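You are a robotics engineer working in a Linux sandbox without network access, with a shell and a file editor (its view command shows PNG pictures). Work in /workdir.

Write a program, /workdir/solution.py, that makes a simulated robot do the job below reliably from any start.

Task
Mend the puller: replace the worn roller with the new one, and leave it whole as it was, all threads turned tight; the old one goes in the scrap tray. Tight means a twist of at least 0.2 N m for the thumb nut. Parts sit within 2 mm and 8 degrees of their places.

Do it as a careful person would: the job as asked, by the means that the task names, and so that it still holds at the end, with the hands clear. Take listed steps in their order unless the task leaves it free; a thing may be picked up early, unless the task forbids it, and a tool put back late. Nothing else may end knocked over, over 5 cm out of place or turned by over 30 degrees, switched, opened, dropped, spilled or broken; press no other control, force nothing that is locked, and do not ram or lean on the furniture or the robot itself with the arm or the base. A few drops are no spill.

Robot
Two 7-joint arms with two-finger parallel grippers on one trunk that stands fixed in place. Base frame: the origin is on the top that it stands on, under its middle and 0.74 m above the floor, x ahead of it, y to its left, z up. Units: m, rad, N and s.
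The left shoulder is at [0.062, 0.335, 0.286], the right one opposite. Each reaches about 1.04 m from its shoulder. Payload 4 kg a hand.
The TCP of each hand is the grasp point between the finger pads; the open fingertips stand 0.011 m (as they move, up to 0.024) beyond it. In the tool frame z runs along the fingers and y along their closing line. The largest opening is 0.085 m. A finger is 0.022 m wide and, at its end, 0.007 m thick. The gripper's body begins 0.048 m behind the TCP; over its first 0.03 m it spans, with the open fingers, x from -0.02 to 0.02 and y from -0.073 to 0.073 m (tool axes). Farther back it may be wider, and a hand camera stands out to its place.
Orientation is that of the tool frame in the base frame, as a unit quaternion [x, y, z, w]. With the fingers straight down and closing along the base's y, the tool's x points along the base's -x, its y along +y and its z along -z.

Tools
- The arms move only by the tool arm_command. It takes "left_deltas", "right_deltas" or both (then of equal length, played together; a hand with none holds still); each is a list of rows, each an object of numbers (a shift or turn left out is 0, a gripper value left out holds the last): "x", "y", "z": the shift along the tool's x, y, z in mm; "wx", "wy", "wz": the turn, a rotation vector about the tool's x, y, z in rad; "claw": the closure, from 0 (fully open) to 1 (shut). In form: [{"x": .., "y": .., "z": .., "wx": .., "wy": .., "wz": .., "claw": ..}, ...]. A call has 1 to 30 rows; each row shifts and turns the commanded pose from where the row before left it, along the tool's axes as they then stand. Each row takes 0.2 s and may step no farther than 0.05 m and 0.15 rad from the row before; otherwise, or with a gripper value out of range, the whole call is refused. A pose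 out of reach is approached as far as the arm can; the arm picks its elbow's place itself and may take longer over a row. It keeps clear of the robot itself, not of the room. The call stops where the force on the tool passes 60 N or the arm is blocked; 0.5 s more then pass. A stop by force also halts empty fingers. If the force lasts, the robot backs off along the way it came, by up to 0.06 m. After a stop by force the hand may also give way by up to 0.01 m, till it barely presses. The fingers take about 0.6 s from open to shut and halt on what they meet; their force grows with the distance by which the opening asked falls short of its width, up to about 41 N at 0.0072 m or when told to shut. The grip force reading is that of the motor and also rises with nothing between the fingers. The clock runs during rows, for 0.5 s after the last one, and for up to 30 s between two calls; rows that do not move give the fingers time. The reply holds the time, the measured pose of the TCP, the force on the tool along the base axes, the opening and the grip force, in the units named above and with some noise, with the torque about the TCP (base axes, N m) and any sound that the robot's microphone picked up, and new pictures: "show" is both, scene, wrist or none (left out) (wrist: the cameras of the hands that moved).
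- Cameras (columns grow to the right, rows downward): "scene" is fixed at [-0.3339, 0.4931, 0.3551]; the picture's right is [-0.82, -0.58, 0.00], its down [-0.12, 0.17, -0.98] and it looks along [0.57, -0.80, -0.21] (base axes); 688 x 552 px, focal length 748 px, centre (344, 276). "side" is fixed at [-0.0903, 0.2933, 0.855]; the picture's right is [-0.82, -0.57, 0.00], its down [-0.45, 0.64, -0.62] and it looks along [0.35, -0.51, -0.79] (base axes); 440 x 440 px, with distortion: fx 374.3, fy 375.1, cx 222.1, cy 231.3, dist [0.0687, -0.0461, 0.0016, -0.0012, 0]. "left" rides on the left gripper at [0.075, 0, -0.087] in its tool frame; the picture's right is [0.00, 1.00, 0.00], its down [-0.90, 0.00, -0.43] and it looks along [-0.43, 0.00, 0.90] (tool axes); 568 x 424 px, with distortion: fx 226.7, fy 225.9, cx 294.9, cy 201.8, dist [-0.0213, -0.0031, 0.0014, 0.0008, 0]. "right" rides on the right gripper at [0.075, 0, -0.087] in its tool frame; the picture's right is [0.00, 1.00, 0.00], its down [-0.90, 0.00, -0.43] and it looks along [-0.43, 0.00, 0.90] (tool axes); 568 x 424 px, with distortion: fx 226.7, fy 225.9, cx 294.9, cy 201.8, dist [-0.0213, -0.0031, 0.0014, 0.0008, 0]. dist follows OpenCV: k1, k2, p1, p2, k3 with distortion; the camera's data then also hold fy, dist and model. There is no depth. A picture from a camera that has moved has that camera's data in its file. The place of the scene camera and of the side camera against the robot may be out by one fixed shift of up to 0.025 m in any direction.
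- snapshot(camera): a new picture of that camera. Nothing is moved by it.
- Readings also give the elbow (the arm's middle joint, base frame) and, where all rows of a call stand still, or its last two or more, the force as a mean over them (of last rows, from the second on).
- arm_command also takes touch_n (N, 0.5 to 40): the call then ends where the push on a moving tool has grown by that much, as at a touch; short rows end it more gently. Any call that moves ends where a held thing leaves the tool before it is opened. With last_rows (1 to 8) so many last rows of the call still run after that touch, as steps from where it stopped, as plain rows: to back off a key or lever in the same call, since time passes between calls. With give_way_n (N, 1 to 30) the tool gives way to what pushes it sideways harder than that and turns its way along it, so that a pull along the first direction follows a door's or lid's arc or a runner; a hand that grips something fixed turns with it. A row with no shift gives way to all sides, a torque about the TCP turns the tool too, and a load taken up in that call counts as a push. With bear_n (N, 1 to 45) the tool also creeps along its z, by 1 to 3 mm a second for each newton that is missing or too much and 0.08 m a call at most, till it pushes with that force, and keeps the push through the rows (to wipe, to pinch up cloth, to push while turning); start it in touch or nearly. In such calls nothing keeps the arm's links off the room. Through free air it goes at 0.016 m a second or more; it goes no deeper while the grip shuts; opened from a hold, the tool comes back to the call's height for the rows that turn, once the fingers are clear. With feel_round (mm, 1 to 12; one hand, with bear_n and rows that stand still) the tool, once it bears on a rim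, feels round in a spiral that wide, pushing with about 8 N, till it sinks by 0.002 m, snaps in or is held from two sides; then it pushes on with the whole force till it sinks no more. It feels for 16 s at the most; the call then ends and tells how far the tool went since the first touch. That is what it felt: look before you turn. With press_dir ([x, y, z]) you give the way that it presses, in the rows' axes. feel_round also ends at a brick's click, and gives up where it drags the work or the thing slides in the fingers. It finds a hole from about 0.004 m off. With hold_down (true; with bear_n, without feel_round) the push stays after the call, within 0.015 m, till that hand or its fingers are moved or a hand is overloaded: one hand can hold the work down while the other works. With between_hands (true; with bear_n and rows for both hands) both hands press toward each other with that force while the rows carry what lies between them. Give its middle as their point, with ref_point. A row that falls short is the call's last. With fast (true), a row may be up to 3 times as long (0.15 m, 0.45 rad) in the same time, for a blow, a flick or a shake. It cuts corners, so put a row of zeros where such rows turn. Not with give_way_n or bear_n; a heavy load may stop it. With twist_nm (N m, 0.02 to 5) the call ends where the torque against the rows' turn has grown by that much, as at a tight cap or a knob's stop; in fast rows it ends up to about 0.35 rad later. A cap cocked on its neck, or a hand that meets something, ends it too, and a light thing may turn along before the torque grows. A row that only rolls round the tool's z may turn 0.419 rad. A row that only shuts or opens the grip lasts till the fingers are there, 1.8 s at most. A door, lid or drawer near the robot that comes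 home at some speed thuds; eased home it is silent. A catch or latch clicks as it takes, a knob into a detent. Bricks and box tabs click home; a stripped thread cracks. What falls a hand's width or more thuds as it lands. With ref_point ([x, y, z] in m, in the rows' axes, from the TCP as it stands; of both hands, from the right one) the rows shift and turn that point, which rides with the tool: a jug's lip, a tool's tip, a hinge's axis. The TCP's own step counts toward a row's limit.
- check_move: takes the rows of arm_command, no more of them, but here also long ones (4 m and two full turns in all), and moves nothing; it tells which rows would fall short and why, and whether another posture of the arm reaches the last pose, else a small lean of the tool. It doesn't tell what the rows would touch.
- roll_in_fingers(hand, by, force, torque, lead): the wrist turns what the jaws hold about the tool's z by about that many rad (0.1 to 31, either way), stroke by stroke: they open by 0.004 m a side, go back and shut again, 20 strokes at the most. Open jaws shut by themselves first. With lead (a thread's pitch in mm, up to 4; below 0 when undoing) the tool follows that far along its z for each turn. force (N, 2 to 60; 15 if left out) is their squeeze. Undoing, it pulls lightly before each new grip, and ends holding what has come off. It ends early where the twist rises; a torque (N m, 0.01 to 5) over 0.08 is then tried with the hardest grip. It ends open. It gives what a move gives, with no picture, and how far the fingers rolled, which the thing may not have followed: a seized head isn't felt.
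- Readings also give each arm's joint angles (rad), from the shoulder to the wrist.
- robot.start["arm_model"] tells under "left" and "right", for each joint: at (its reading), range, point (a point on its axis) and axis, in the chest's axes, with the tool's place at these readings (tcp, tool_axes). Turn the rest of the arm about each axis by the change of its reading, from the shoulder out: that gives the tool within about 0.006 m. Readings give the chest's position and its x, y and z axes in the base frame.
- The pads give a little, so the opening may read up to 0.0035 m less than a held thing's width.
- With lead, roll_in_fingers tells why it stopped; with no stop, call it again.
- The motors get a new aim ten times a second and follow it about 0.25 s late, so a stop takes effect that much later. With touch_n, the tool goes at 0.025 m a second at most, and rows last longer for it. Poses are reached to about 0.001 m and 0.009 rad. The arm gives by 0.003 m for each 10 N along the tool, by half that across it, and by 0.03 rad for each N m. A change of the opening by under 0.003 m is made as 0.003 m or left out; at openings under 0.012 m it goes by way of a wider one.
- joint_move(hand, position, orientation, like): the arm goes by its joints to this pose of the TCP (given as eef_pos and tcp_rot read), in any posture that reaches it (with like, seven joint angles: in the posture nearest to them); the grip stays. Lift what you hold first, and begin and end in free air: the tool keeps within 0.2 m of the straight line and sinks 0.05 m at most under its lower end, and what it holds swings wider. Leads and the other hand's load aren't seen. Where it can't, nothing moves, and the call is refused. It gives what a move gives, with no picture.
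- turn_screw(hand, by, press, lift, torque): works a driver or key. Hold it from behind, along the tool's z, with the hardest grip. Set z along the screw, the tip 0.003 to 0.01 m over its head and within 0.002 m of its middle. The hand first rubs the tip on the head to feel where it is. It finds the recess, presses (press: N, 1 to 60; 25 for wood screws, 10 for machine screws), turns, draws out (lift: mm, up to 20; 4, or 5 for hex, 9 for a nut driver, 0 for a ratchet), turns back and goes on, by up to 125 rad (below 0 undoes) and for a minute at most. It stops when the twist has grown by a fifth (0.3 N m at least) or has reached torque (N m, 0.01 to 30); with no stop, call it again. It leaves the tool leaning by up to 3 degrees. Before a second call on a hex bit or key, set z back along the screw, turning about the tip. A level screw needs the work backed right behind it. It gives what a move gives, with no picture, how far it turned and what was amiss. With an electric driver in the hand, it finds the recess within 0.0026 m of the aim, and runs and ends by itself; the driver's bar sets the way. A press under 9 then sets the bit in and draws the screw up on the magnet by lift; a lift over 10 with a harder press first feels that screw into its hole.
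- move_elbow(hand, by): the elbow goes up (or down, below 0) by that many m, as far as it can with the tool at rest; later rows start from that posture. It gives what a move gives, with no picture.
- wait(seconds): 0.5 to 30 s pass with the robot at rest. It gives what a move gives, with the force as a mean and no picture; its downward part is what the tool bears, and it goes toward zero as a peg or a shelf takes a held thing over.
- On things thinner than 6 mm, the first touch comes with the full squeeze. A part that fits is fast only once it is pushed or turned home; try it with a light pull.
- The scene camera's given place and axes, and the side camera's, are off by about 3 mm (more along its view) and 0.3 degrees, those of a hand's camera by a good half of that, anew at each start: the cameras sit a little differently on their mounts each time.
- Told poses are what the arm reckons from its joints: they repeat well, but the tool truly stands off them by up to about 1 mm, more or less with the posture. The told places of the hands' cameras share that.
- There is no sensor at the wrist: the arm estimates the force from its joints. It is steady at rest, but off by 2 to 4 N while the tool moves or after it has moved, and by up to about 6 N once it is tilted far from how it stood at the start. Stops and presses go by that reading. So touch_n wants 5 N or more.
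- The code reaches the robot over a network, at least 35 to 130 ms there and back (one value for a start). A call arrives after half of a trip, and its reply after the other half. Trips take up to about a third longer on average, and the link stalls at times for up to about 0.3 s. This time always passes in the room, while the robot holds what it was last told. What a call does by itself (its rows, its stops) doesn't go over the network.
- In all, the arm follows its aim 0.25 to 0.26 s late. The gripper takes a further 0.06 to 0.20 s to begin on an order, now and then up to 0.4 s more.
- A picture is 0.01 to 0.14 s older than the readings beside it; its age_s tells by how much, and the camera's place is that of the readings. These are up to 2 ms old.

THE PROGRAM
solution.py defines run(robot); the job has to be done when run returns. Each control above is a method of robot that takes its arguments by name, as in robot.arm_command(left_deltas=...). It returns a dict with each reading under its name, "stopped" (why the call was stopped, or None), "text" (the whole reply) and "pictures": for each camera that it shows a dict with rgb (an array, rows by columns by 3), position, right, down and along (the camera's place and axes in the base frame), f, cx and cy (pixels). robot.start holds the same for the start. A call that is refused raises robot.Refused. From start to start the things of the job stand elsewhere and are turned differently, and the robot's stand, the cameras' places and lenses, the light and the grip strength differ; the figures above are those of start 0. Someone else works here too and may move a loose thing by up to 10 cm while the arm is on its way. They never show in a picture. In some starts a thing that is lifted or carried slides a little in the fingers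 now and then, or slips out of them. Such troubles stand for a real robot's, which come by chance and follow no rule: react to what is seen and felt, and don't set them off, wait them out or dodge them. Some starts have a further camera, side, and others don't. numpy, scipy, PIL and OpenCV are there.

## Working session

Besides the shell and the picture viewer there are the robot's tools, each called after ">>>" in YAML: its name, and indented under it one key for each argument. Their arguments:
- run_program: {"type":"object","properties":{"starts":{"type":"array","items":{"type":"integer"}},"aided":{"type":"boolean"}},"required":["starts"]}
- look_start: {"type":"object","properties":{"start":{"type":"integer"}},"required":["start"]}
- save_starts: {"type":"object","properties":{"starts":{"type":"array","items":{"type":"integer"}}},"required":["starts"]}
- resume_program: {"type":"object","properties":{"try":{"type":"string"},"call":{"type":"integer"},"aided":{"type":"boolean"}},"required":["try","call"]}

Start 0 reads:
t: 0.0
left_eef_pos: [0.5407, 0.0547, 0.2853]
left_tcp_rot: [0.0, 1.0, 0.0, 0.0]
left_force: [0.1, 0.0, -0.1]
left_moment: [0.01, 0.01, 0.0]
left_opening: 0.0853
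left_grasp_force: 0.0
left_joint angles: [0.328, 0.644, -0.393, 1.065, 0.234, 1.473, 2.47]
left_elbow: [0.2988, 0.2551, 0.624]
right_eef_pos: [0.4865, -0.378, 0.3207]
right_tcp_rot: [0.0, 1.0, -0.001, 0.0]
right_force: [0.0, 0.0, 0.0]
right_moment: [0.0, 0.0, 0.0]
right_opening: 0.0853
right_grasp_force: 0.0
right_joint angles: [0.7, 0.501, 1.307, 1.497, -0.482, 1.508, -2.538]
right_elbow: [0.2249, -0.204, 0.6519]
chest position: [0.0001, -0.0, 0.2857]
chest axes: [[1.0, -0.0004, 0.0], [0.0004, 1.0, 0.0], [0.0, 0.0, 1.0]]
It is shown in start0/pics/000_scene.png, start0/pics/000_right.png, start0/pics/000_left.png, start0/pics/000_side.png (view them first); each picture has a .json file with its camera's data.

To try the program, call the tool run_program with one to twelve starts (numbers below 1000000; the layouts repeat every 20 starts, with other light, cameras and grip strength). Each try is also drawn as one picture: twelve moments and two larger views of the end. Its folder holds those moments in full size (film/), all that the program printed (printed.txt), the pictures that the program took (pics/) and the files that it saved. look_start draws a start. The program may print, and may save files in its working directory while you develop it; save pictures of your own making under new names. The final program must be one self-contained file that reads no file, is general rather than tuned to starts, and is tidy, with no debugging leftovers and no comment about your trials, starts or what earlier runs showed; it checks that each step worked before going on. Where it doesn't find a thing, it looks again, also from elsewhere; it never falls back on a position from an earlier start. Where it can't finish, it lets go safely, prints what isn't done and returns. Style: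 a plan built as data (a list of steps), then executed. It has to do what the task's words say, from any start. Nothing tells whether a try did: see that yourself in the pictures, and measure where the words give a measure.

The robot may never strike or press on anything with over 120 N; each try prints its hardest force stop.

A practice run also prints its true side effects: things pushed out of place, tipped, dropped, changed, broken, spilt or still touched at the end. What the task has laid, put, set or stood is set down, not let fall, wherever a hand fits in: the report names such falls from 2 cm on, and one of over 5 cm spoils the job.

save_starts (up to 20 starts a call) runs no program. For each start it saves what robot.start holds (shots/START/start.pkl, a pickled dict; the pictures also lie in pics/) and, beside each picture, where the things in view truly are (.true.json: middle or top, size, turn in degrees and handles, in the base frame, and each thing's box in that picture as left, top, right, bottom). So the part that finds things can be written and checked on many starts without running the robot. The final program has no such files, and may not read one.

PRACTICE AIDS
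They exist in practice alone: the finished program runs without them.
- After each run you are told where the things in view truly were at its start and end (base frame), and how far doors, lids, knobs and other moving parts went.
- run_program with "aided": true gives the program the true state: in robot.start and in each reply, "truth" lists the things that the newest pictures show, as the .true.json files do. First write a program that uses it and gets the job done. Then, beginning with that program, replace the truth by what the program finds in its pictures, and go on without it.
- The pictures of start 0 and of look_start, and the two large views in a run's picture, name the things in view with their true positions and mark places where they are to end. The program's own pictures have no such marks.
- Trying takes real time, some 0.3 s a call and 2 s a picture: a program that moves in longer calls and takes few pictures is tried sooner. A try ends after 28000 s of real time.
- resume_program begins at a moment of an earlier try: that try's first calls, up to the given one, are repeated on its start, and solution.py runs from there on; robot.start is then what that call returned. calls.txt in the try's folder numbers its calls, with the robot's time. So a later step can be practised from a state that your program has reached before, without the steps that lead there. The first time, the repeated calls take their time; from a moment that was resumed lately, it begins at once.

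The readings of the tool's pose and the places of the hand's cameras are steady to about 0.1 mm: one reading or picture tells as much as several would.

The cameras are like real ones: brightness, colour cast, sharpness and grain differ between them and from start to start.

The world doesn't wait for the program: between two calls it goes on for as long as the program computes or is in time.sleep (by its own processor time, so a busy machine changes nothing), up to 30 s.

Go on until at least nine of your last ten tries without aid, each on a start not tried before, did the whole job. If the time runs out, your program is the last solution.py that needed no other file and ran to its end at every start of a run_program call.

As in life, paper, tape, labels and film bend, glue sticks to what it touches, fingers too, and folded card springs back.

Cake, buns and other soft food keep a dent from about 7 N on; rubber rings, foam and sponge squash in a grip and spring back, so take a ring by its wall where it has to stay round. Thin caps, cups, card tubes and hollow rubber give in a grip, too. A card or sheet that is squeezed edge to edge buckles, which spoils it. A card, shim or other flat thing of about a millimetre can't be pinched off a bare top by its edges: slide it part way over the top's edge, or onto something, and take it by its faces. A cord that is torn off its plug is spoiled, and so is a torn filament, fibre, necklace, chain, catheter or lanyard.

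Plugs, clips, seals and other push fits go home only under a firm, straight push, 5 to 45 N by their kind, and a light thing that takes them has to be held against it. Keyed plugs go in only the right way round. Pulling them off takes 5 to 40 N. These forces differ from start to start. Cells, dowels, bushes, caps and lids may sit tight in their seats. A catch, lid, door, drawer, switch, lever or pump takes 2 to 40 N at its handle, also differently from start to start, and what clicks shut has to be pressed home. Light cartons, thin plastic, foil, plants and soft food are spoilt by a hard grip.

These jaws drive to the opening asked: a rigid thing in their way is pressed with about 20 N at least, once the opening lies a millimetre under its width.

```bash
cd /workdir; ls -laR . | head -60; for f in start0/pics/*.json; do echo $f; cat $f; echo; done; nproc; free -g; python3 -V
```

```text
.:
total 16
drwxr-xr-x  4 agent agent 4096 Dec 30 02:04 .
drwxr-xr-x 22 root  root  4096 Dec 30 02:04 ..
drwxr-xr-x  2 agent agent 4096 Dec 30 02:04 pics
drwxr-xr-x  3 agent agent 4096 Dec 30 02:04 start0

./pics:
total 8
drwxr-xr-x 2 agent agent 4096 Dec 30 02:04 .
drwxr-xr-x 4 agent agent 4096 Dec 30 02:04 ..

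./start0:
total 12
drwxr-xr-x 3 agent agent 4096 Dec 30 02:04 .
drwxr-xr-x 4 agent agent 4096 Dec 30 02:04 ..
drwxr-xr-x 2 agent agent 4096 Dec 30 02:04 pics

./start0/pics:
total 1572
drwxr-xr-x 2 agent agent   4096 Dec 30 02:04 .
drwxr-xr-x 3 agent agent   4096 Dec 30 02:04 ..
-rw-r--r-- 1 agent agent    272 Jan  1  1970 000_left.json
-rw-r--r-- 1 agent agent 333466 Jan  1  1970 000_left.png
-rw-r--r-- 1 agent agent    276 Jan  1  1970 000_right.json
-rw-r--r-- 1 agent agent 298543 Jan  1  1970 000_right.png
-rw-r--r-- 1 agent agent    200 Jan  1  1970 000_scene.json
-rw-r--r-- 1 agent agent 636136 Jan  1  1970 000_scene.png
-rw-r--r-- 1 agent agent    277 Jan  1  1970 000_side.json
-rw-r--r-- 1 agent agent 307556 Jan  1  1970 000_side.png
start0/pics/000_left.json
{"position": [0.4657, 0.0548, 0.3717], "right": [0.0002, 1.0, 0.0002], "down": [0.902, -0.0003, 0.4318], "along": [0.4318, 0.0002, -0.902], "f": 226.7, "cx": 294.9, "cy": 201.8, "fy": 225.9, "dist": [-0.0213, -0.0031, 0.0014, 0.0008, 0], "model": "radial", "age_s": 0.051}
start0/pics/000_right.json
{"position": [0.4124, -0.3787, 0.408], "right": [0.0009, 1.0, -0.0008], "down": [0.9019, -0.0004, 0.4321], "along": [0.4321, -0.0012, -0.9019], "f": 226.7, "cx": 294.9, "cy": 201.8, "fy": 225.9, "dist": [-0.0213, -0.0031, 0.0014, 0.0008, 0], "model": "radial", "age_s": 0.021}
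start0/pics/000_scene.json
{"position": [-0.3339, 0.4931, 0.3551], "right": [-0.8158, -0.5783, 0.0], "down": [-0.1204, 0.1698, -0.9781], "along": [0.5656, -0.7979, -0.2082], "f": 748.3, "cx": 344.0, "cy": 276.0, "age_s": 0.057}
start0/pics/000_side.json
{"position": [-0.0903, 0.2933, 0.855], "right": [-0.8204, -0.5718, 0.0], "down": [-0.4494, 0.6448, -0.6183], "along": [0.3535, -0.5072, -0.786], "f": 374.3, "cx": 222.1, "cy": 231.3, "fy": 375.1, "dist": [0.0687, -0.0461, 0.0016, -0.0012, 0], "model": "radial", "age_s": 0.088}
2
               total        used        free      shared  buff/cache   available
Mem:               3           0           3           0           0           3
Swap:              0           0           0
Python 3.13.15
```

View /workdir/start0/pics/000_scene.png

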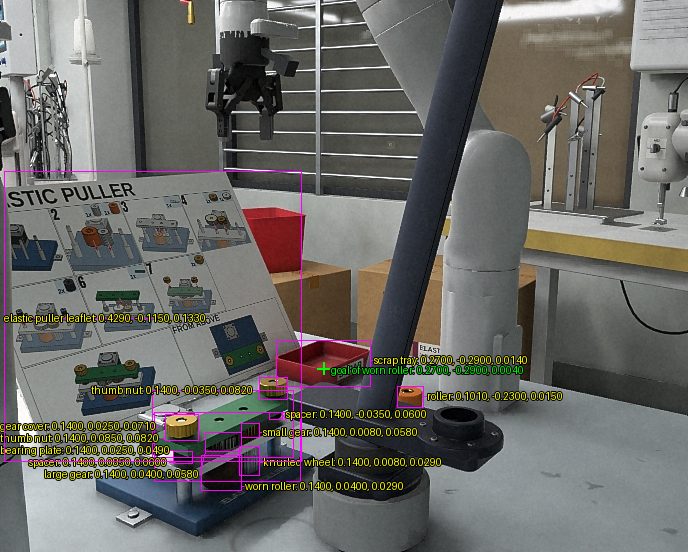

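View /workdir/start0/pics/000_right.png

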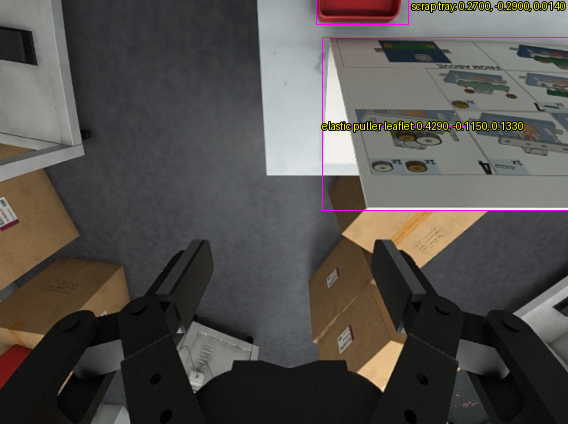

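View /workdir/start0/pics/000_left.png

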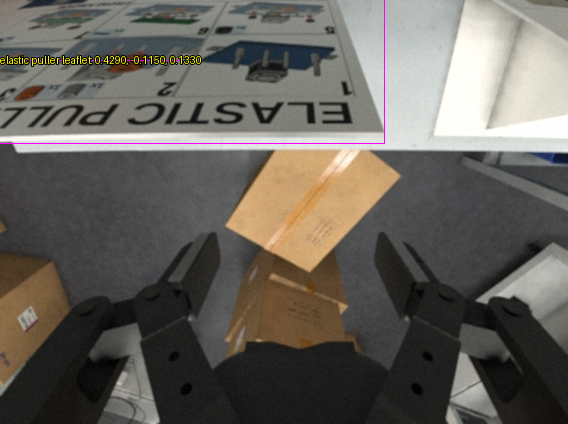

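View /workdir/start0/pics/000_side.png

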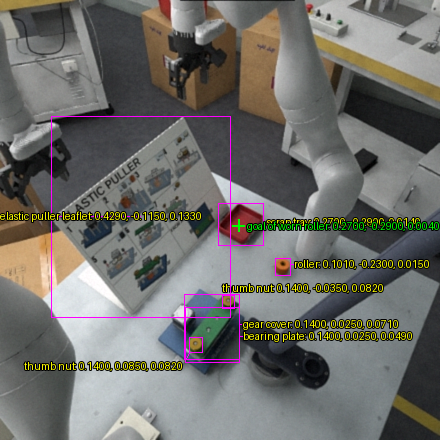

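>>> save_starts:
  starts: [0,1,2,3,4,5,6,7,8,9,10,11,12,13,14,15,16,17,18,19]

```text
shots/0: start.pkl, pics/000_scene.true.json, pics/000_right.true.json, pics/000_left.true.json, pics/000_side.true.json
shots/1: start.pkl, pics/000_scene.true.json, pics/000_right.true.json, pics/000_left.true.json, pics/000_side.true.json
shots/2: start.pkl, pics/000_scene.true.json, pics/000_right.true.json, pics/000_left.true.json, pics/000_side.true.json
shots/3: start.pkl, pics/000_scene.true.json, pics/000_right.true.json, pics/000_left.true.json, pics/000_side.true.json
shots/4: start.pkl, pics/000_scene.true.json, pics/000_right.true.json, pics/000_left.true.json, pics/000_side.true.json
shots/5: start.pkl, pics/000_scene.true.json, pics/000_right.true.json, pics/000_left.true.json, pics/000_side.true.json
shots/6: start.pkl, pics/000_scene.true.json, pics/000_right.true.json, pics/000_left.true.json, pics/000_side.true.json
shots/7: start.pkl, pics/000_scene.true.json, pics/000_right.true.json, pics/000_left.true.json, pics/000_side.true.json
shots/8: start.pkl, pics/000_scene.true.json, pics/000_right.true.json, pics/000_left.true.json, pics/000_side.true.json
shots/9: start.pkl, pics/000_scene.true.json, pics/000_right.true.json, pics/000_left.true.json, pics/000_side.true.json
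shots/10: start.pkl, pics/000_scene.true.json, pics/000_right.true.json, pics/000_left.true.json, pics/000_side.true.json
shots/11: start.pkl, pics/000_scene.true.json, pics/000_right.true.json, pics/000_left.true.json, pics/000_side.true.json
shots/12: start.pkl, pics/000_scene.true.json, pics/000_right.true.json, pics/000_left.true.json, pics/000_side.true.json
shots/13: start.pkl, pics/000_scene.true.json, pics/000_right.true.json, pics/000_left.true.json, pics/000_side.true.json
shots/14: start.pkl, pics/000_scene.true.json, pics/000_right.true.json, pics/000_left.true.json, pics/000_side.true.json
shots/15: start.pkl, pics/000_scene.true.json, pics/000_right.true.json, pics/000_left.true.json, pics/000_side.true.json
shots/16: start.pkl, pics/000_scene.true.json, pics/000_right.true.json, pics/000_left.true.json, pics/000_side.true.json
shots/17: start.pkl, pics/000_scene.true.json, pics/000_right.true.json, pics/000_left.true.json, pics/000_side.true.json
shots/18: start.pkl, pics/000_scene.true.json, pics/000_right.true.json, pics/000_left.true.json, pics/000_side.true.json
shots/19: start.pkl, pics/000_scene.true.json, pics/000_right.true.json, pics/000_left.true.json, pics/000_side.true.json
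```

```bash
cd /workdir; ls shots/0 shots/0/pics; cat shots/0/pics/000_scene.true.json; echo; python3 -c "
import pickle
d=pickle.load(open('shots/0/start.pkl','rb'))
for k,v in d.items():
    if k=='pictures':
        for c,p in v.items(): print(c,{a:(b if a!='rgb' else b.shape) for a,b in p.items()})
    else: print(k,':',v)
"; pip list 2>/dev/null
```

```text
shots/0:
pics
start.pkl

shots/0/pics:
000_left.json
000_left.png
000_left.true.json
000_right.json
000_right.png
000_right.true.json
000_scene.json
000_scene.png
000_scene.true.json
000_side.json
000_side.png
000_side.true.json
{"time_s": 0.0, "things": [{"name": "roller", "centre": [0.101, -0.23, 0.015], "size": [0.036, 0.036, 0.03], "yaw": -30.0, "tilt": 0, "foot_top_z": [0.0, 0.03], "box": [397, 386, 423, 407]}, {"name": "knurled wheel", "centre": [0.14, 0.008, 0.029], "size": [0.026, 0.025, 0.03], "yaw": -90.0, "tilt": 0, "foot_top_z": [0.014, 0.044], "box": [239, 446, 259, 475]}, {"name": "bearing plate", "centre": [0.14, 0.025, 0.049], "size": [0.148, 0.044, 0.008], "yaw": -90.0, "tilt": 0, "foot_top_z": [0.045, 0.053], "box": [154, 412, 300, 481]}, {"name": "large gear", "centre": [0.14, 0.04, 0.058], "size": [0.036, 0.036, 0.01], "yaw": -90.0, "tilt": 0, "foot_top_z": [0.053, 0.063], "box": [205, 432, 241, 451]}, {"name": "small gear", "centre": [0.14, 0.008, 0.058], "size": [0.026, 0.026, 0.01], "yaw": -90.0, "tilt": 0, "foot_top_z": [0.053, 0.063], "box": [241, 423, 259, 437]}, {"name": "gear cover", "centre": [0.14, 0.025, 0.071], "size": [0.148, 0.044, 0.008], "yaw": -90.0, "tilt": 0, "foot_top_z": [0.067, 0.075], "box": [152, 390, 293, 457]}, {"name": "spacer", "centre": [0.14, 0.085, 0.06], "size": [0.016, 0.015, 0.014], "yaw": -90.0, "tilt": 0, "foot_top_z": [0.053, 0.067], "box": [173, 451, 192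, 463]}, {"name": "spacer", "centre": [0.14, -0.035, 0.06], "size": [0.016, 0.015, 0.014], "yaw": -90.0, "tilt": 0, "foot_top_z": [0.053, 0.067], "box": [269, 412, 282, 419]}, {"name": "thumb nut", "centre": [0.14, 0.085, 0.082], "size": [0.027, 0.026, 0.015], "yaw": -90.0, "tilt": 0, "foot_top_z": [0.075, 0.09], "box": [165, 414, 198, 440]}, {"name": "thumb nut", "centre": [0.14, -0.035, 0.082], "size": [0.027, 0.026, 0.015], "yaw": -90.0, "tilt": 0, "foot_top_z": [0.075, 0.09], "box": [259, 377, 287, 399]}, {"name": "worn roller", "centre": [0.14, 0.04, 0.029], "size": [0.036, 0.036, 0.03], "yaw": -90.0, "tilt": 0, "foot_top_z": [0.014, 0.044], "box": [201, 455, 241, 490]}, {"name": "scrap", "top": [0.27, -0.29, 0.004], "size": [0.104, 0.084], "yaw": -90.0}, {"name": "elastic puller leaflet", "centre": [0.429, -0.115, 0.133], "size": [0.42, 0.193, 0.265], "yaw": -90.0, "tilt": 0, "foot_top_z": [0.0, 0.265], "box": [4, 171, 301, 461]}, {"name": "scrap tray", "centre": [0.27, -0.29, 0.014], "size": [0.11, 0.09, 0.028], "yaw": -90.0, "tilt": 0, "foot_top_z": [0.0, 0.028], "box": [276, 340, 370, 386]}]}
stopped : None
text : t: 0.0
left_eef_pos: [0.5407, 0.0547, 0.2853]
left_tcp_rot: [0.0, 1.0, 0.0, 0.0]
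left_force: [0.1, 0.0, -0.1]
left_moment: [0.01, 0.01, 0.0]
left_opening: 0.0853
left_grasp_force: 0.0
left_joint angles: [0.328, 0.644, -0.393, 1.065, 0.234, 1.473, 2.47]
left_elbow: [0.2988, 0.2551, 0.624]
right_eef_pos: [0.4865, -0.378, 0.3207]
right_tcp_rot: [0.0, 1.0, -0.001, 0.0]
right_force: [0.0, 0.0, 0.0]
right_moment: [0.0, 0.0, 0.0]
right_opening: 0.0853
right_grasp_force: 0.0
right_joint angles: [0.7, 0.501, 1.307, 1.497, -0.482, 1.508, -2.538]
right_elbow: [0.2249, -0.204, 0.6519]
chest position: [0.0001, -0.0, 0.2857]
chest axes: [[1.0, -0.0004, 0.0], [0.0004, 1.0, 0.0], [0.0, 0.0, 1.0]]
t : 0.0
left_eef_pos : [0.5407, 0.0547, 0.2853]
left_tcp_rot : [0.0, 1.0, 0.0, 0.0]
left_force : [0.1, 0.0, -0.1]
left_moment : [0.01, 0.01, 0.0]
left_opening : 0.0853
left_grasp_force : 0.0
left_joint angles : [0.328, 0.644, -0.393, 1.065, 0.234, 1.473, 2.47]
left_elbow : [0.2988, 0.2551, 0.624]
right_eef_pos : [0.4865, -0.378, 0.3207]
right_tcp_rot : [0.0, 1.0, -0.001, 0.0]
right_force : [0.0, 0.0, 0.0]
right_moment : [0.0, 0.0, 0.0]
right_opening : 0.0853
right_grasp_force : 0.0
right_joint angles : [0.7, 0.501, 1.307, 1.497, -0.482, 1.508, -2.538]
right_elbow : [0.2249, -0.204, 0.6519]
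chest position : [0.0001, -0.0, 0.2857]
chest axes : [[1.0, -0.0004, 0.0], [0.0004, 1.0, 0.0], [0.0, 0.0, 1.0]]
scene {'position': array([-0.3339,  0.4931,  0.3551]), 'right': array([-0.8158, -0.5783,  0.    ]), 'down': array([-0.1204,  0.1698, -0.9781]), 'along': array([ 0.5656, -0.7979, -0.2082]), 'f': 748.3, 'cx': 344.0, 'cy': 276.0, 'age_s': 0.057, 'rgb': (552, 688, 3)}
right {'position': array([ 0.4124, -0.3787,  0.408 ]), 'right': array([ 9.e-04,  1.e+00, -8.e-04]), 'down': array([ 9.019e-01, -4.000e-04,  4.321e-01]), 'along': array([ 0.4321, -0.0012, -0.9019]), 'f': 226.7, 'cx': 294.9, 'cy': 201.8, 'fy': 225.9, 'dist': array([-0.0213, -0.0031,  0.0014,  0.0008,  0.    ]), 'model': 'radial', 'age_s': 0.021, 'rgb': (424, 568, 3)}
left {'position': array([0.4657, 0.0548, 0.3717]), 'right': array([2.e-04, 1.e+00, 2.e-04]), 'down': array([ 9.020e-01, -3.000e-04,  4.318e-01]), 'along': array([ 4.318e-01,  2.000e-04, -9.020e-01]), 'f': 226.7, 'cx': 294.9, 'cy': 201.8, 'fy': 225.9, 'dist': array([-0.0213, -0.0031,  0.0014,  0.0008,  0.    ]), 'model': 'radial', 'age_s': 0.051, 'rgb': (424, 568, 3)}
side {'position': array([-0.0903,  0.2933,  0.855 ]), 'right': array([-0.8204, -0.5718,  0.    ]), 'down': array([-0.4494,  0.6448, -0.6183]), 'along': array([ 0.3535, -0.5072, -0.786 ]), 'f': 374.3, 'cx': 222.1, 'cy': 231.3, 'fy': 375.1, 'dist': array([ 0.0687, -0.0461,  0.0016, -0.0012,  0.    ]), 'model': 'radial', 'age_s': 0.088, 'rgb': (440, 440, 3)}
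arm_model : {'left': {'at': [0.32812, 0.64438, -0.39322, 1.06395, 0.23353, 1.47288, 2.46929], 'range': [[-3.05433, 3.05433], [-2.19911, 2.19911], [-3.05433, 3.05433], [0.03491, 2.53073], [-3.05433, 3.05433], [-2.04204, 2.04204], [-3.05433, 3.05433]], 'point': [[0.06, 0.33, -0.1283], [0.0617, 0.3351, 0.0], [0.1834, 0.3004, 0.1682], [0.2993, 0.2547, 0.3379], [0.458, 0.1208, 0.3191], [0.5404, 0.055, 0.3089], [0.5404, 0.0549, 0.1414]], 'axis': [[0.0, 0.0, -1.0], [0.3222, 0.9467, 0.0], [0.5687, -0.1936, 0.7995], [0.5876, 0.7757, -0.2302], [0.7793, -0.6191, -0.097], [0.622, 0.783, 0.0002], [0.0007, -0.0003, -1.0]], 'slides': [False, False, False, False, False, False, False], 'tcp': [0.5405, 0.0548, -0.0006], 'tool_axes': [[-1.0, -0.0009, -0.0007], [-0.0009, 1.0, -0.0003], [0.0007, -0.0003, -1.0]]}, 'right': {'at': [0.70005, 0.50004, 1.30655, 1.49802, -0.48136, 1.50849, -2.53771], 'range': [[-3.05433, 3.05433], [-2.19911, 2.19911], [-3.05433, 3.05433], [0.03491, 2.53073], [-3.05433, 3.05433], [-2.04204, 2.04204], [-3.05433, 3.05433]], 'point': [[0.06, -0.33, -0.1283], [0.0635, -0.3341, 0.0], [0.1447, -0.274, 0.1847], [0.2249, -0.2042, 0.3663], [0.3993, -0.3176, 0.3506], [0.4864, -0.3775, 0.3442], [0.4866, -0.3776, 0.1767]], 'axis': [[0.0, 0.0, 1.0], [-0.6443, 0.7648, 0.0], [-0.3667, -0.3089, -0.8775], [0.4796, 0.7455, -0.4629], [-0.8217, 0.5666, 0.061], [0.5676, 0.8233, -0.0009], [-0.0005, 0.0014, 1.0]], 'slides': [False, False, False, False, False, False, False], 'tcp': [0.4867, -0.3778, 0.0347], 'tool_axes': [[-1.0, -0.0004, -0.0005], [-0.0004, 1.0, -0.0014], [0.0005, -0.0014, -1.0]]}}
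```

```bash
cd /workdir; python3 -c "
import json,pickle,glob
for s in range(20):
    d=pickle.load(open(f'shots/{s}/start.pkl','rb'))
    th={}
    for f in sorted(glob.glob(f'shots/{s}/pics/*.true.json')):
        for t in json.load(open(f))['things']:
            th[(t['name'],tuple(t.get('centre',t.get('top'))))]=t
    print('== start',s,list(d['pictures']),'L',d['left_eef_pos'],'R',d['right_eef_pos'],'chest',d['chest position'], 'scene',d['pictures']['scene']['position'],d['pictures']['scene']['along'])
    for k,t in sorted(th.items()):
        if t['name'] in('scrap',):continue
        print('   ',t['name'],k[1],t['size'],t['yaw'])
" | head -150; python3 -c "import numpy,scipy,cv2,PIL;print(numpy.__version__,scipy.__version__,cv2.__version__,PIL.__version__)"
```

```text
== start 0 ['scene', 'right', 'left', 'side'] L [0.5407, 0.0547, 0.2853] R [0.4865, -0.378, 0.3207] chest [0.0001, -0.0, 0.2857] scene [-0.3339  0.4931  0.3551] [ 0.5656 -0.7979 -0.2082]
    bearing plate (0.14, 0.025, 0.049) [0.148, 0.044, 0.008] -90.0
    elastic puller leaflet (0.429, -0.115, 0.133) [0.42, 0.193, 0.265] -90.0
    gear cover (0.14, 0.025, 0.071) [0.148, 0.044, 0.008] -90.0
    knurled wheel (0.14, 0.008, 0.029) [0.026, 0.025, 0.03] -90.0
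    large gear (0.14, 0.04, 0.058) [0.036, 0.036, 0.01] -90.0
    roller (0.101, -0.23, 0.015) [0.036, 0.036, 0.03] -30.0
    scrap tray (0.27, -0.29, 0.014) [0.11, 0.09, 0.028] -90.0
    small gear (0.14, 0.008, 0.058) [0.026, 0.026, 0.01] -90.0
    spacer (0.14, -0.035, 0.06) [0.016, 0.015, 0.014] -90.0
    spacer (0.14, 0.085, 0.06) [0.016, 0.015, 0.014] -90.0
    thumb nut (0.14, -0.035, 0.082) [0.027, 0.026, 0.015] -90.0
    thumb nut (0.14, 0.085, 0.082) [0.027, 0.026, 0.015] -90.0
    worn roller (0.14, 0.04, 0.029) [0.036, 0.036, 0.03] -90.0
== start 1 ['scene', 'right', 'left', 'side'] L [0.4143, 0.1998, 0.3532] R [0.4967, -0.2206, 0.2999] chest [0.0, 0.0001, 0.2858] scene [ 0.6641 -0.691   0.4177] [-0.5457  0.7457 -0.3822]
    bearing plate (0.24, 0.025, 0.049) [0.148, 0.044, 0.008] -90.0
    elastic puller leaflet (0.533, -0.126, 0.133) [0.42, 0.193, 0.265] -89.0
    gear cover (0.24, 0.025, 0.071) [0.148, 0.044, 0.008] -90.0
    knurled wheel (0.24, 0.008, 0.029) [0.026, 0.025, 0.03] -90.0
    large gear (0.24, 0.04, 0.058) [0.036, 0.036, 0.01] -90.0
    roller (0.381, 0.095, 0.015) [0.036, 0.036, 0.03] -44.0
    scrap tray (0.37, -0.29, 0.014) [0.11, 0.09, 0.028] -90.0
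    small gear (0.24, 0.008, 0.058) [0.026, 0.026, 0.01] -90.0
    spacer (0.24, -0.035, 0.06) [0.016, 0.015, 0.014] -90.0
    tension unit leaflet (0.529, 0.485, 0.133) [0.42, 0.193, 0.265] -90.0
    thumb nut (0.24, -0.035, 0.082) [0.027, 0.026, 0.015] -90.0
    thumb nut (0.24, 0.085, 0.082) [0.027, 0.026, 0.015] -90.0
    worn roller (0.24, 0.04, 0.029) [0.036, 0.036, 0.03] -90.0
== start 2 ['scene', 'right', 'left', 'side'] L [0.353, 0.1303, 0.3844] R [0.4563, -0.2959, 0.3577] chest [0.0, 0.0001, 0.286] scene [0.6543 0.5063 0.3729] [-0.5783 -0.776  -0.2517]
    bearing plate (0.19, 0.025, 0.049) [0.148, 0.044, 0.008] -90.0
    elastic puller leaflet (0.479, -0.141, 0.133) [0.42, 0.193, 0.265] -91.0
    gear cover (0.19, 0.025, 0.071) [0.148, 0.044, 0.008] -90.0
    knurled wheel (0.19, 0.008, 0.029) [0.026, 0.025, 0.03] -90.0
    large gear (0.19, 0.04, 0.058) [0.036, 0.036, 0.01] -90.0
    roller (0.186, -0.106, 0.015) [0.036, 0.036, 0.03] 42.0
    scrap tray (0.32, -0.29, 0.014) [0.11, 0.09, 0.028] -90.0
    small gear (0.19, 0.008, 0.058) [0.026, 0.026, 0.01] -90.0
    spacer (0.19, -0.035, 0.06) [0.016, 0.015, 0.014] -90.0
    spacer (0.19, 0.085, 0.06) [0.016, 0.015, 0.014] -90.0
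    thumb nut (0.19, -0.035, 0.082) [0.027, 0.026, 0.015] -90.0
    thumb nut (0.19, 0.085, 0.082) [0.027, 0.026, 0.015] -90.0
    worn roller (0.19, 0.04, 0.029) [0.036, 0.036, 0.03] -90.0
== start 3 ['scene', 'right', 'left', 'side'] L [0.3852, 0.2509, 0.3604] R [0.4325, -0.157, 0.3305] chest [-0.0, 0.0001, 0.2858] scene [-0.6014 -0.7553  0.3934] [ 0.734  0.661 -0.156]
    bearing plate (0.24, 0.075, 0.049) [0.148, 0.044, 0.008] -90.0
    elastic puller leaflet (0.517, -0.108, 0.133) [0.42, 0.193, 0.265] -95.0
    gear cover (0.24, 0.075, 0.071) [0.148, 0.044, 0.008] -90.0
    knurled wheel (0.24, 0.058, 0.029) [0.026, 0.025, 0.03] -90.0
    large gear (0.24, 0.09, 0.058) [0.036, 0.036, 0.01] -90.0
    roller (0.355, -0.019, 0.015) [0.036, 0.036, 0.03] -37.0
    scrap tray (0.308, -0.171, 0.014) [0.11, 0.09, 0.028] -177.0
    small gear (0.24, 0.058, 0.058) [0.026, 0.026, 0.01] -90.0
    spacer (0.24, 0.015, 0.06) [0.016, 0.015, 0.014] -90.0
    spacer (0.24, 0.135, 0.06) [0.016, 0.015, 0.014] -90.0
    tension unit leaflet (0.529, 0.535, 0.133) [0.42, 0.193, 0.265] -90.0
    thumb nut (0.24, 0.015, 0.082) [0.027, 0.026, 0.015] -90.0
    thumb nut (0.24, 0.135, 0.082) [0.027, 0.026, 0.015] -90.0
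    worn roller (0.24, 0.09, 0.029) [0.036, 0.036, 0.03] -90.0
== start 4 ['scene', 'right', 'left', 'side'] L [0.4579, 0.2938, 0.3059] R [0.4402, -0.1336, 0.3338] chest [-0.0, 0.0, 0.2858] scene [-0.3424  0.5302  0.5079] [ 0.6222 -0.6919 -0.3663]
    bearing plate (0.24, 0.075, 0.049) [0.148, 0.044, 0.008] -90.0
    elastic puller leaflet (0.518, -0.076, 0.133) [0.42, 0.193, 0.265] -86.0
    gear cover (0.24, 0.075, 0.071) [0.148, 0.044, 0.008] -90.0
    knurled wheel (0.24, 0.058, 0.029) [0.026, 0.025, 0.03] -90.0
    large gear (0.24, 0.09, 0.058) [0.036, 0.036, 0.01] -90.0
    roller (0.205, -0.077, 0.015) [0.036, 0.036, 0.03] 161.0
    scrap tray (0.337, -0.182, 0.014) [0.11, 0.09, 0.028] -87.0
    small gear (0.24, 0.058, 0.058) [0.026, 0.026, 0.01] -90.0
    spacer (0.24, 0.135, 0.06) [0.016, 0.015, 0.014] -90.0
    tension unit leaflet (0.529, 0.535, 0.133) [0.42, 0.193, 0.265] -90.0
    thumb nut (0.24, 0.015, 0.082) [0.027, 0.026, 0.015] -90.0
    thumb nut (0.24, 0.135, 0.082) [0.027, 0.026, 0.015] -90.0
    worn roller (0.24, 0.09, 0.029) [0.036, 0.036, 0.03] -90.0
== start 5 ['scene', 'right', 'left', 'side'] L [0.4355, 0.1465, 0.3128] R [0.4169, -0.1936, 0.3702] chest [0.0, 0.0, 0.2858] scene [0.1133 0.6682 0.4397] [ 0.3363 -0.8878 -0.314 ]
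    bearing plate (0.29, 0.025, 0.049) [0.148, 0.044, 0.008] -90.0
    elastic puller leaflet (0.569, -0.067, 0.133) [0.42, 0.193, 0.265] -94.0
    gear cover (0.29, 0.025, 0.071) [0.148, 0.044, 0.008] -90.0
    knurled wheel (0.29, 0.008, 0.029) [0.026, 0.025, 0.03] -90.0
    roller (0.249, -0.075, 0.015) [0.036, 0.036, 0.03] 0.0
    scrap tray (0.36, -0.131, 0.014) [0.11, 0.09, 0.028] -8.0
    spacer (0.29, 0.085, 0.06) [0.016, 0.015, 0.014] -90.0
    tension unit leaflet (0.579, 0.485, 0.133) [0.42, 0.193, 0.265] -90.0
    thumb nut (0.29, -0.035, 0.082) [0.027, 0.026, 0.015] -90.0
    thumb nut (0.29, 0.085, 0.082) [0.027, 0.026, 0.015] -90.0
    worn roller (0.29, 0.04, 0.029) [0.036, 0.036, 0.03] -90.0
== start 6 ['scene', 'right', 'left', 'side'] L [0.5401, 0.3526, 0.2808] R [0.4341, -0.1512, 0.3161] chest [-0.0001, -0.0001, 0.286] scene [ 0.6275 -0.6216  0.391 ] [-0.5412  0.7858 -0.2994]
    bearing plate (0.24, 0.075, 0.049) [0.148, 0.044, 0.008] -90.0
    elastic puller leaflet (0.479, 0.038, 0.133) [0.42, 0.193, 0.265] -89.0
    gear cover (0.24, 0.075, 0.071) [0.148, 0.044, 0.008] -90.0
    knurled wheel (0.24, 0.058, 0.029) [0.026, 0.025, 0.03] -90.0
    large gear (0.24, 0.09, 0.058) [0.036, 0.036, 0.01] -90.0
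    roller (0.279, -0.146, 0.015) [0.036, 0.036, 0.03] -12.0
    scrap tray (0.156, -0.012, 0.014) [0.11, 0.09, 0.028] -93.0
    small gear (0.24, 0.058, 0.058) [0.026, 0.026, 0.01] -90.0
    spacer (0.24, 0.015, 0.06) [0.016, 0.015, 0.014] -90.0
    tension unit leaflet (0.529, 0.535, 0.133) [0.42, 0.193, 0.265] -90.0
    thumb nut (0.24, 0.015, 0.082) [0.027, 0.026, 0.015] -90.0
    thumb nut (0.24, 0.135, 0.082) [0.027, 0.026, 0.015] -90.0
    worn roller (0.24, 0.09, 0.029) [0.036, 0.036, 0.03] -90.0
== start 7 ['scene', 'right', 'left', 'side'] L [0.3584, 0.1134, 0.3806] R [0.461, -0.2873, 0.3255] chest [0.0002, -0.0, 0.2857] scene [0.1029 0.6394 0.3052] [ 0.3698 -0.9185 -0.1397]
    bearing plate (0.29, 0.025, 0.049) [0.148, 0.044, 0.008] -90.0
    elastic puller leaflet (0.579, -0.115, 0.133) [0.42, 0.193, 0.265] -90.0
    gear cover (0.29, 0.025, 0.071) [0.148, 0.044, 0.008] -90.0
    knurled wheel (0.29, 0.008, 0.029) [0.026, 0.025, 0.03] -90.0
    large gear (0.29, 0.04, 0.058) [0.036, 0.036, 0.01] -90.0
    roller (0.347, -0.275, 0.015) [0.036, 0.036, 0.03] -17.0
    scrap tray (0.343, -0.174, 0.014) [0.11, 0.09, 0.028] 100.0
    spacer (0.29, 0.085, 0.06) [0.016, 0.015, 0.014] -90.0
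    thumb nut (0.29, -0.035, 0.082) [0.027, 0.026, 0.015] -90.0
    thumb nut (0.29, 0.085, 0.082) [0.027, 0.026, 0.015] -90.0
    worn roller (0.29, 0.04, 0.029) [0.036, 0.036, 0.03] -90.0
== start 8 ['scene', 'right', 'left', 'side'] L [0.4035, 0.2198, 0.3291] R [0.4121, -0.2042, 0.3385] chest [-0.0001, -0.0, 0.2859] scene [-0.0638 -1.1121  0.4857] [ 0.3117  0.9101 -0.2732]
    bearing plate (0.29, 0.025, 0.049) [0.148, 0.044, 0.008] -90.0
    elastic puller leaflet (0.569, -0.166, 0.133) [0.42, 0.193, 0.265] -91.0
    gear cover (0.29, 0.025, 0.071) [0.148, 0.044, 0.008] -90.0
    knurled wheel (0.29, 0.008, 0.029) [0.026, 0.025, 0.03] -90.0
    large gear (0.29, 0.04, 0.058) [0.036, 0.036, 0.01] -90.0
    roller (0.408, 0.001, 0.015) [0.036, 0.036, 0.03] 173.0
    scrap tray (0.327, -0.177, 0.014) [0.11, 0.09, 0.028] -148.0
    spacer (0.29, -0.035, 0.06) [0.016, 0.015, 0.014] -90.0
    tension unit leaflet (0.579, 0.485, 0.133) [0.42, 0.193, 0.265] -90.0
    thumb nut (0.29, -0.035, 0.082) [0.027, 0.026, 0.015] -90.0
    thumb nut (0.29, 0.085, 0.082) [0.027, 0.026, 0.015] -90.0
    worn roller (0.29, 0.04, 0.029) [0.036, 0.036, 0.03] -90.0
== start 9 ['scene', 'right', 'left', 'side'] L [0.4363, 0.1455, 0.3234] R [0.465, -0.2819, 0.2774] chest [-0.0001, 0.0001, 0.2858] scene [ 0.0848 -0.8287  0.3726] [ 0.36    0.8919 -0.2738]
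    bearing plate (0.29, 0.025, 0.049) [0.148, 0.044, 0.008] -90.0
    elastic puller leaflet (0.585, -0.035, 0.133) [0.42, 0.193, 0.265] -91.0
    gear cover (0.29, 0.025, 0.071) [0.148, 0.044, 0.008] -90.0
    knurled wheel (0.29, 0.008, 0.029) [0.026, 0.025, 0.03] -90.0
    large gear (0.29, 0.04, 0.058) [0.036, 0.036, 0.01] -90.0
    roller (0.382, -0.074, 0.015) [0.036, 0.036, 0.03] -175.0
    scrap tray (0.42, -0.29, 0.014) [0.11, 0.09, 0.028] -90.0
    spacer (0.29, -0.035, 0.06) [0.016, 0.015, 0.014] -90.0
    tension unit leaflet (0.579, 0.485, 0.133) [0.42, 0.193, 0.265] -90.0
    thumb nut (0.29, -0.035, 0.082) [0.027, 0.026, 0.015] -90.0
    thumb nut (0.29, 0.085, 0.082) [0.027, 0.026, 0.015] -90.0
    worn roller (0.29, 0.04, 0.029) [0.036, 0.036, 0.03] -90.0
== start 10 ['scene', 'right', 'left', 'side'] L [0.4015, 0.2236, 0.3294] R [0.4465, -0.1106, 0.3261] chest [-0.0001, 0.0002, 0.2858] scene [ 0.0245 -0.7001  0.3078] [ 0.4754  0.8583 -0.193 ]
    bearing plate (0.29, 0.075, 0.049) [0.148, 0.044, 0.008] -90.0
    elastic puller leaflet (0.582, -0.031, 0.133) [0.42, 0.193, 0.265] -89.0
    gear cover (0.29, 0.075, 0.071) [0.148, 0.044, 0.008] -90.0
    knurled wheel (0.29, 0.058, 0.029) [0.026, 0.025, 0.03] -90.0
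    large gear (0.29, 0.09, 0.058) [0.036, 0.036, 0.01] -90.0
    roller (0.433, 0.027, 0.015) [0.036, 0.036, 0.03] -52.0
    scrap tray (0.324, -0.137, 0.014) [0.11, 0.09, 0.028] -80.0
    small gear (0.29, 0.058, 0.058) [0.026, 0.026, 0.01] -90.0
    spacer (0.29, 0.015, 0.06) [0.016, 0.015, 0.014] -90.0
    tension unit leaflet (0.579, 0.535, 0.133) [0.42, 0.193, 0.265] -90.0
    thumb nut (0.29, 0.015, 0.082) [0.027, 0.026, 0.015] -90.0
    thumb nut (0.29, 0.135, 0.082) [0.027, 0.026, 0.015] -90.0
    worn roller (0.29, 0.09, 0.029) [0.036, 0.036, 0.03] -90.0
== start 11 ['scene', 'right', 'left', 'side'] L [0.4301, 0.1612, 0.3309] R [0.4286, -0.1671, 0.3162] chest [-0.0, 0.0001, 0.2857] scene [-0.4082  0.4869  0.325 ] [ 0.6809 -0.7139 -0.1635]
2.3.5 1.16.1 4.12.0 12.3.0Exception ignored on flushing sys.stdout:
BrokenPipeError: [Errno 32] Broken pipe
```

```bash
cd /workdir; python3 -c "
import json,pickle,glob
for s in range(20):
    d=pickle.load(open(f'shots/{s}/start.pkl','rb'))
    th={}
    for f in sorted(glob.glob(f'shots/{s}/pics/*.true.json')):
        for t in json.load(open(f))['things']:
            th[(t['name'],tuple(t.get('centre',t.get('top'))))]=t
    o=[]
    for k,t in sorted(th.items()):
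        if t['name'] in('scrap','bearing plate','knurled wheel','large gear','small gear','spacer','thumb nut'):continue
        o.append(f\"{t['name'][:9]} {k[1][0]:.3f},{k[1][1]:.3f} {t['yaw']:.0f}\")
    print(s,len(d['pictures']),' | '.join(o))
"
cat > montage.py <<'E'
import sys
from PIL import Image
def mont(files,out,cols,scale=1):
    ims=[Image.open(f).convert('RGB') for f in files]
    ims=[i.resize((int(i.width*scale),int(i.height*scale)),Image.LANCZOS) for i in ims]
    w=max(i.width for i in ims);h=max(i.height for i in ims)
    rows=(len(ims)+cols-1)//cols
    M=Image.new('RGB',(w*cols,h*rows))
    for k,i in enumerate(ims): M.paste(i,((k%cols)*w,(k//cols)*h))
    M.save(out)
if __name__=='__main__':
    mont(sys.argv[4:],sys.argv[1],int(sys.argv[2]),float(sys.argv[3]))
E
mkdir -p v; python3 montage.py v/m1.png 3 0.9 shots/{1,2,3,4,5,6}/pics/000_scene.png;  python3 montage.py v/m2.png 4 1 shots/{1,2,3,4,5,6,7,8,9,10,11,12}/pics/000_side.png
```

```text
0 4 elastic p 0.429,-0.115 -90 | gear cove 0.140,0.025 -90 | roller 0.101,-0.230 -30 | scrap tra 0.270,-0.290 -90 | worn roll 0.140,0.040 -90
1 4 elastic p 0.533,-0.126 -89 | gear cove 0.240,0.025 -90 | roller 0.381,0.095 -44 | scrap tra 0.370,-0.290 -90 | tension u 0.529,0.485 -90 | worn roll 0.240,0.040 -90
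2 4 elastic p 0.479,-0.141 -91 | gear cove 0.190,0.025 -90 | roller 0.186,-0.106 42 | scrap tra 0.320,-0.290 -90 | worn roll 0.190,0.040 -90
3 4 elastic p 0.517,-0.108 -95 | gear cove 0.240,0.075 -90 | roller 0.355,-0.019 -37 | scrap tra 0.308,-0.171 -177 | tension u 0.529,0.535 -90 | worn roll 0.240,0.090 -90
4 4 elastic p 0.518,-0.076 -86 | gear cove 0.240,0.075 -90 | roller 0.205,-0.077 161 | scrap tra 0.337,-0.182 -87 | tension u 0.529,0.535 -90 | worn roll 0.240,0.090 -90
5 4 elastic p 0.569,-0.067 -94 | gear cove 0.290,0.025 -90 | roller 0.249,-0.075 0 | scrap tra 0.360,-0.131 -8 | tension u 0.579,0.485 -90 | worn roll 0.290,0.040 -90
6 4 elastic p 0.479,0.038 -89 | gear cove 0.240,0.075 -90 | roller 0.279,-0.146 -12 | scrap tra 0.156,-0.012 -93 | tension u 0.529,0.535 -90 | worn roll 0.240,0.090 -90
7 4 elastic p 0.579,-0.115 -90 | gear cove 0.290,0.025 -90 | roller 0.347,-0.275 -17 | scrap tra 0.343,-0.174 100 | worn roll 0.290,0.040 -90
8 4 elastic p 0.569,-0.166 -91 | gear cove 0.290,0.025 -90 | roller 0.408,0.001 173 | scrap tra 0.327,-0.177 -148 | tension u 0.579,0.485 -90 | worn roll 0.290,0.040 -90
9 4 elastic p 0.585,-0.035 -91 | gear cove 0.290,0.025 -90 | roller 0.382,-0.074 -175 | scrap tra 0.420,-0.290 -90 | tension u 0.579,0.485 -90 | worn roll 0.290,0.040 -90
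10 4 elastic p 0.582,-0.031 -89 | gear cove 0.290,0.075 -90 | roller 0.433,0.027 -52 | scrap tra 0.324,-0.137 -80 | tension u 0.579,0.535 -90 | worn roll 0.290,0.090 -90
11 4 elastic p 0.432,-0.099 -89 | gear cove 0.140,0.075 -90 | roller 0.144,-0.200 17 | scrap tra 0.270,-0.240 -90 | tension u 0.429,0.535 -90 | worn roll 0.140,0.090 -90
12 4 elastic p 0.532,-0.063 -91 | gear cove 0.240,0.075 -90 | roller 0.159,0.171 56 | scrap tra 0.370,-0.240 -90 | tension u 0.529,0.535 -90 | worn roll 0.240,0.090 -90
13 4 elastic p 0.529,-0.065 -90 | gear cove 0.240,0.075 -90 | roller 0.334,-0.053 -140 | scrap tra 0.354,-0.209 -171 | worn roll 0.240,0.090 -90
14 4 elastic p 0.511,-0.126 -89 | gear cove 0.240,0.025 -90 | roller 0.360,-0.062 176 | scrap tra 0.278,-0.190 23 | worn roll 0.240,0.040 -90
15 4 elastic p 0.402,-0.020 -90 | gear cove 0.140,0.075 -90 | roller 0.087,-0.096 153 | scrap tra 0.231,-0.178 76 | tension u 0.429,0.535 -90 | worn roll 0.140,0.090 -90
16 4 elastic p 0.429,-0.065 -90 | gear cove 0.140,0.075 -90 | roller 0.278,0.037 111 | scrap tra 0.184,-0.106 -16 | tension u 0.429,0.535 -90 | worn roll 0.140,0.090 -90
17 4 elastic p 0.479,-0.115 -90 | gear cove 0.190,0.025 -90 | roller 0.321,0.128 149 | scrap tra 0.320,-0.290 -90 | tension u 0.479,0.485 -90 | worn roll 0.190,0.040 -90
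18 4 elastic p 0.529,-0.065 -90 | gear cove 0.240,0.075 -90 | roller 0.375,-0.081 -75 | scrap tra 0.370,-0.240 -90 | tension u 0.529,0.535 -90 | worn roll 0.240,0.090 -90
19 4 elastic p 0.530,-0.025 -91 | gear cove 0.240,0.075 -90 | roller 0.198,-0.041 161 | scrap tra 0.370,-0.240 -90 | tension u 0.529,0.535 -90 | worn roll 0.240,0.090 -90
```

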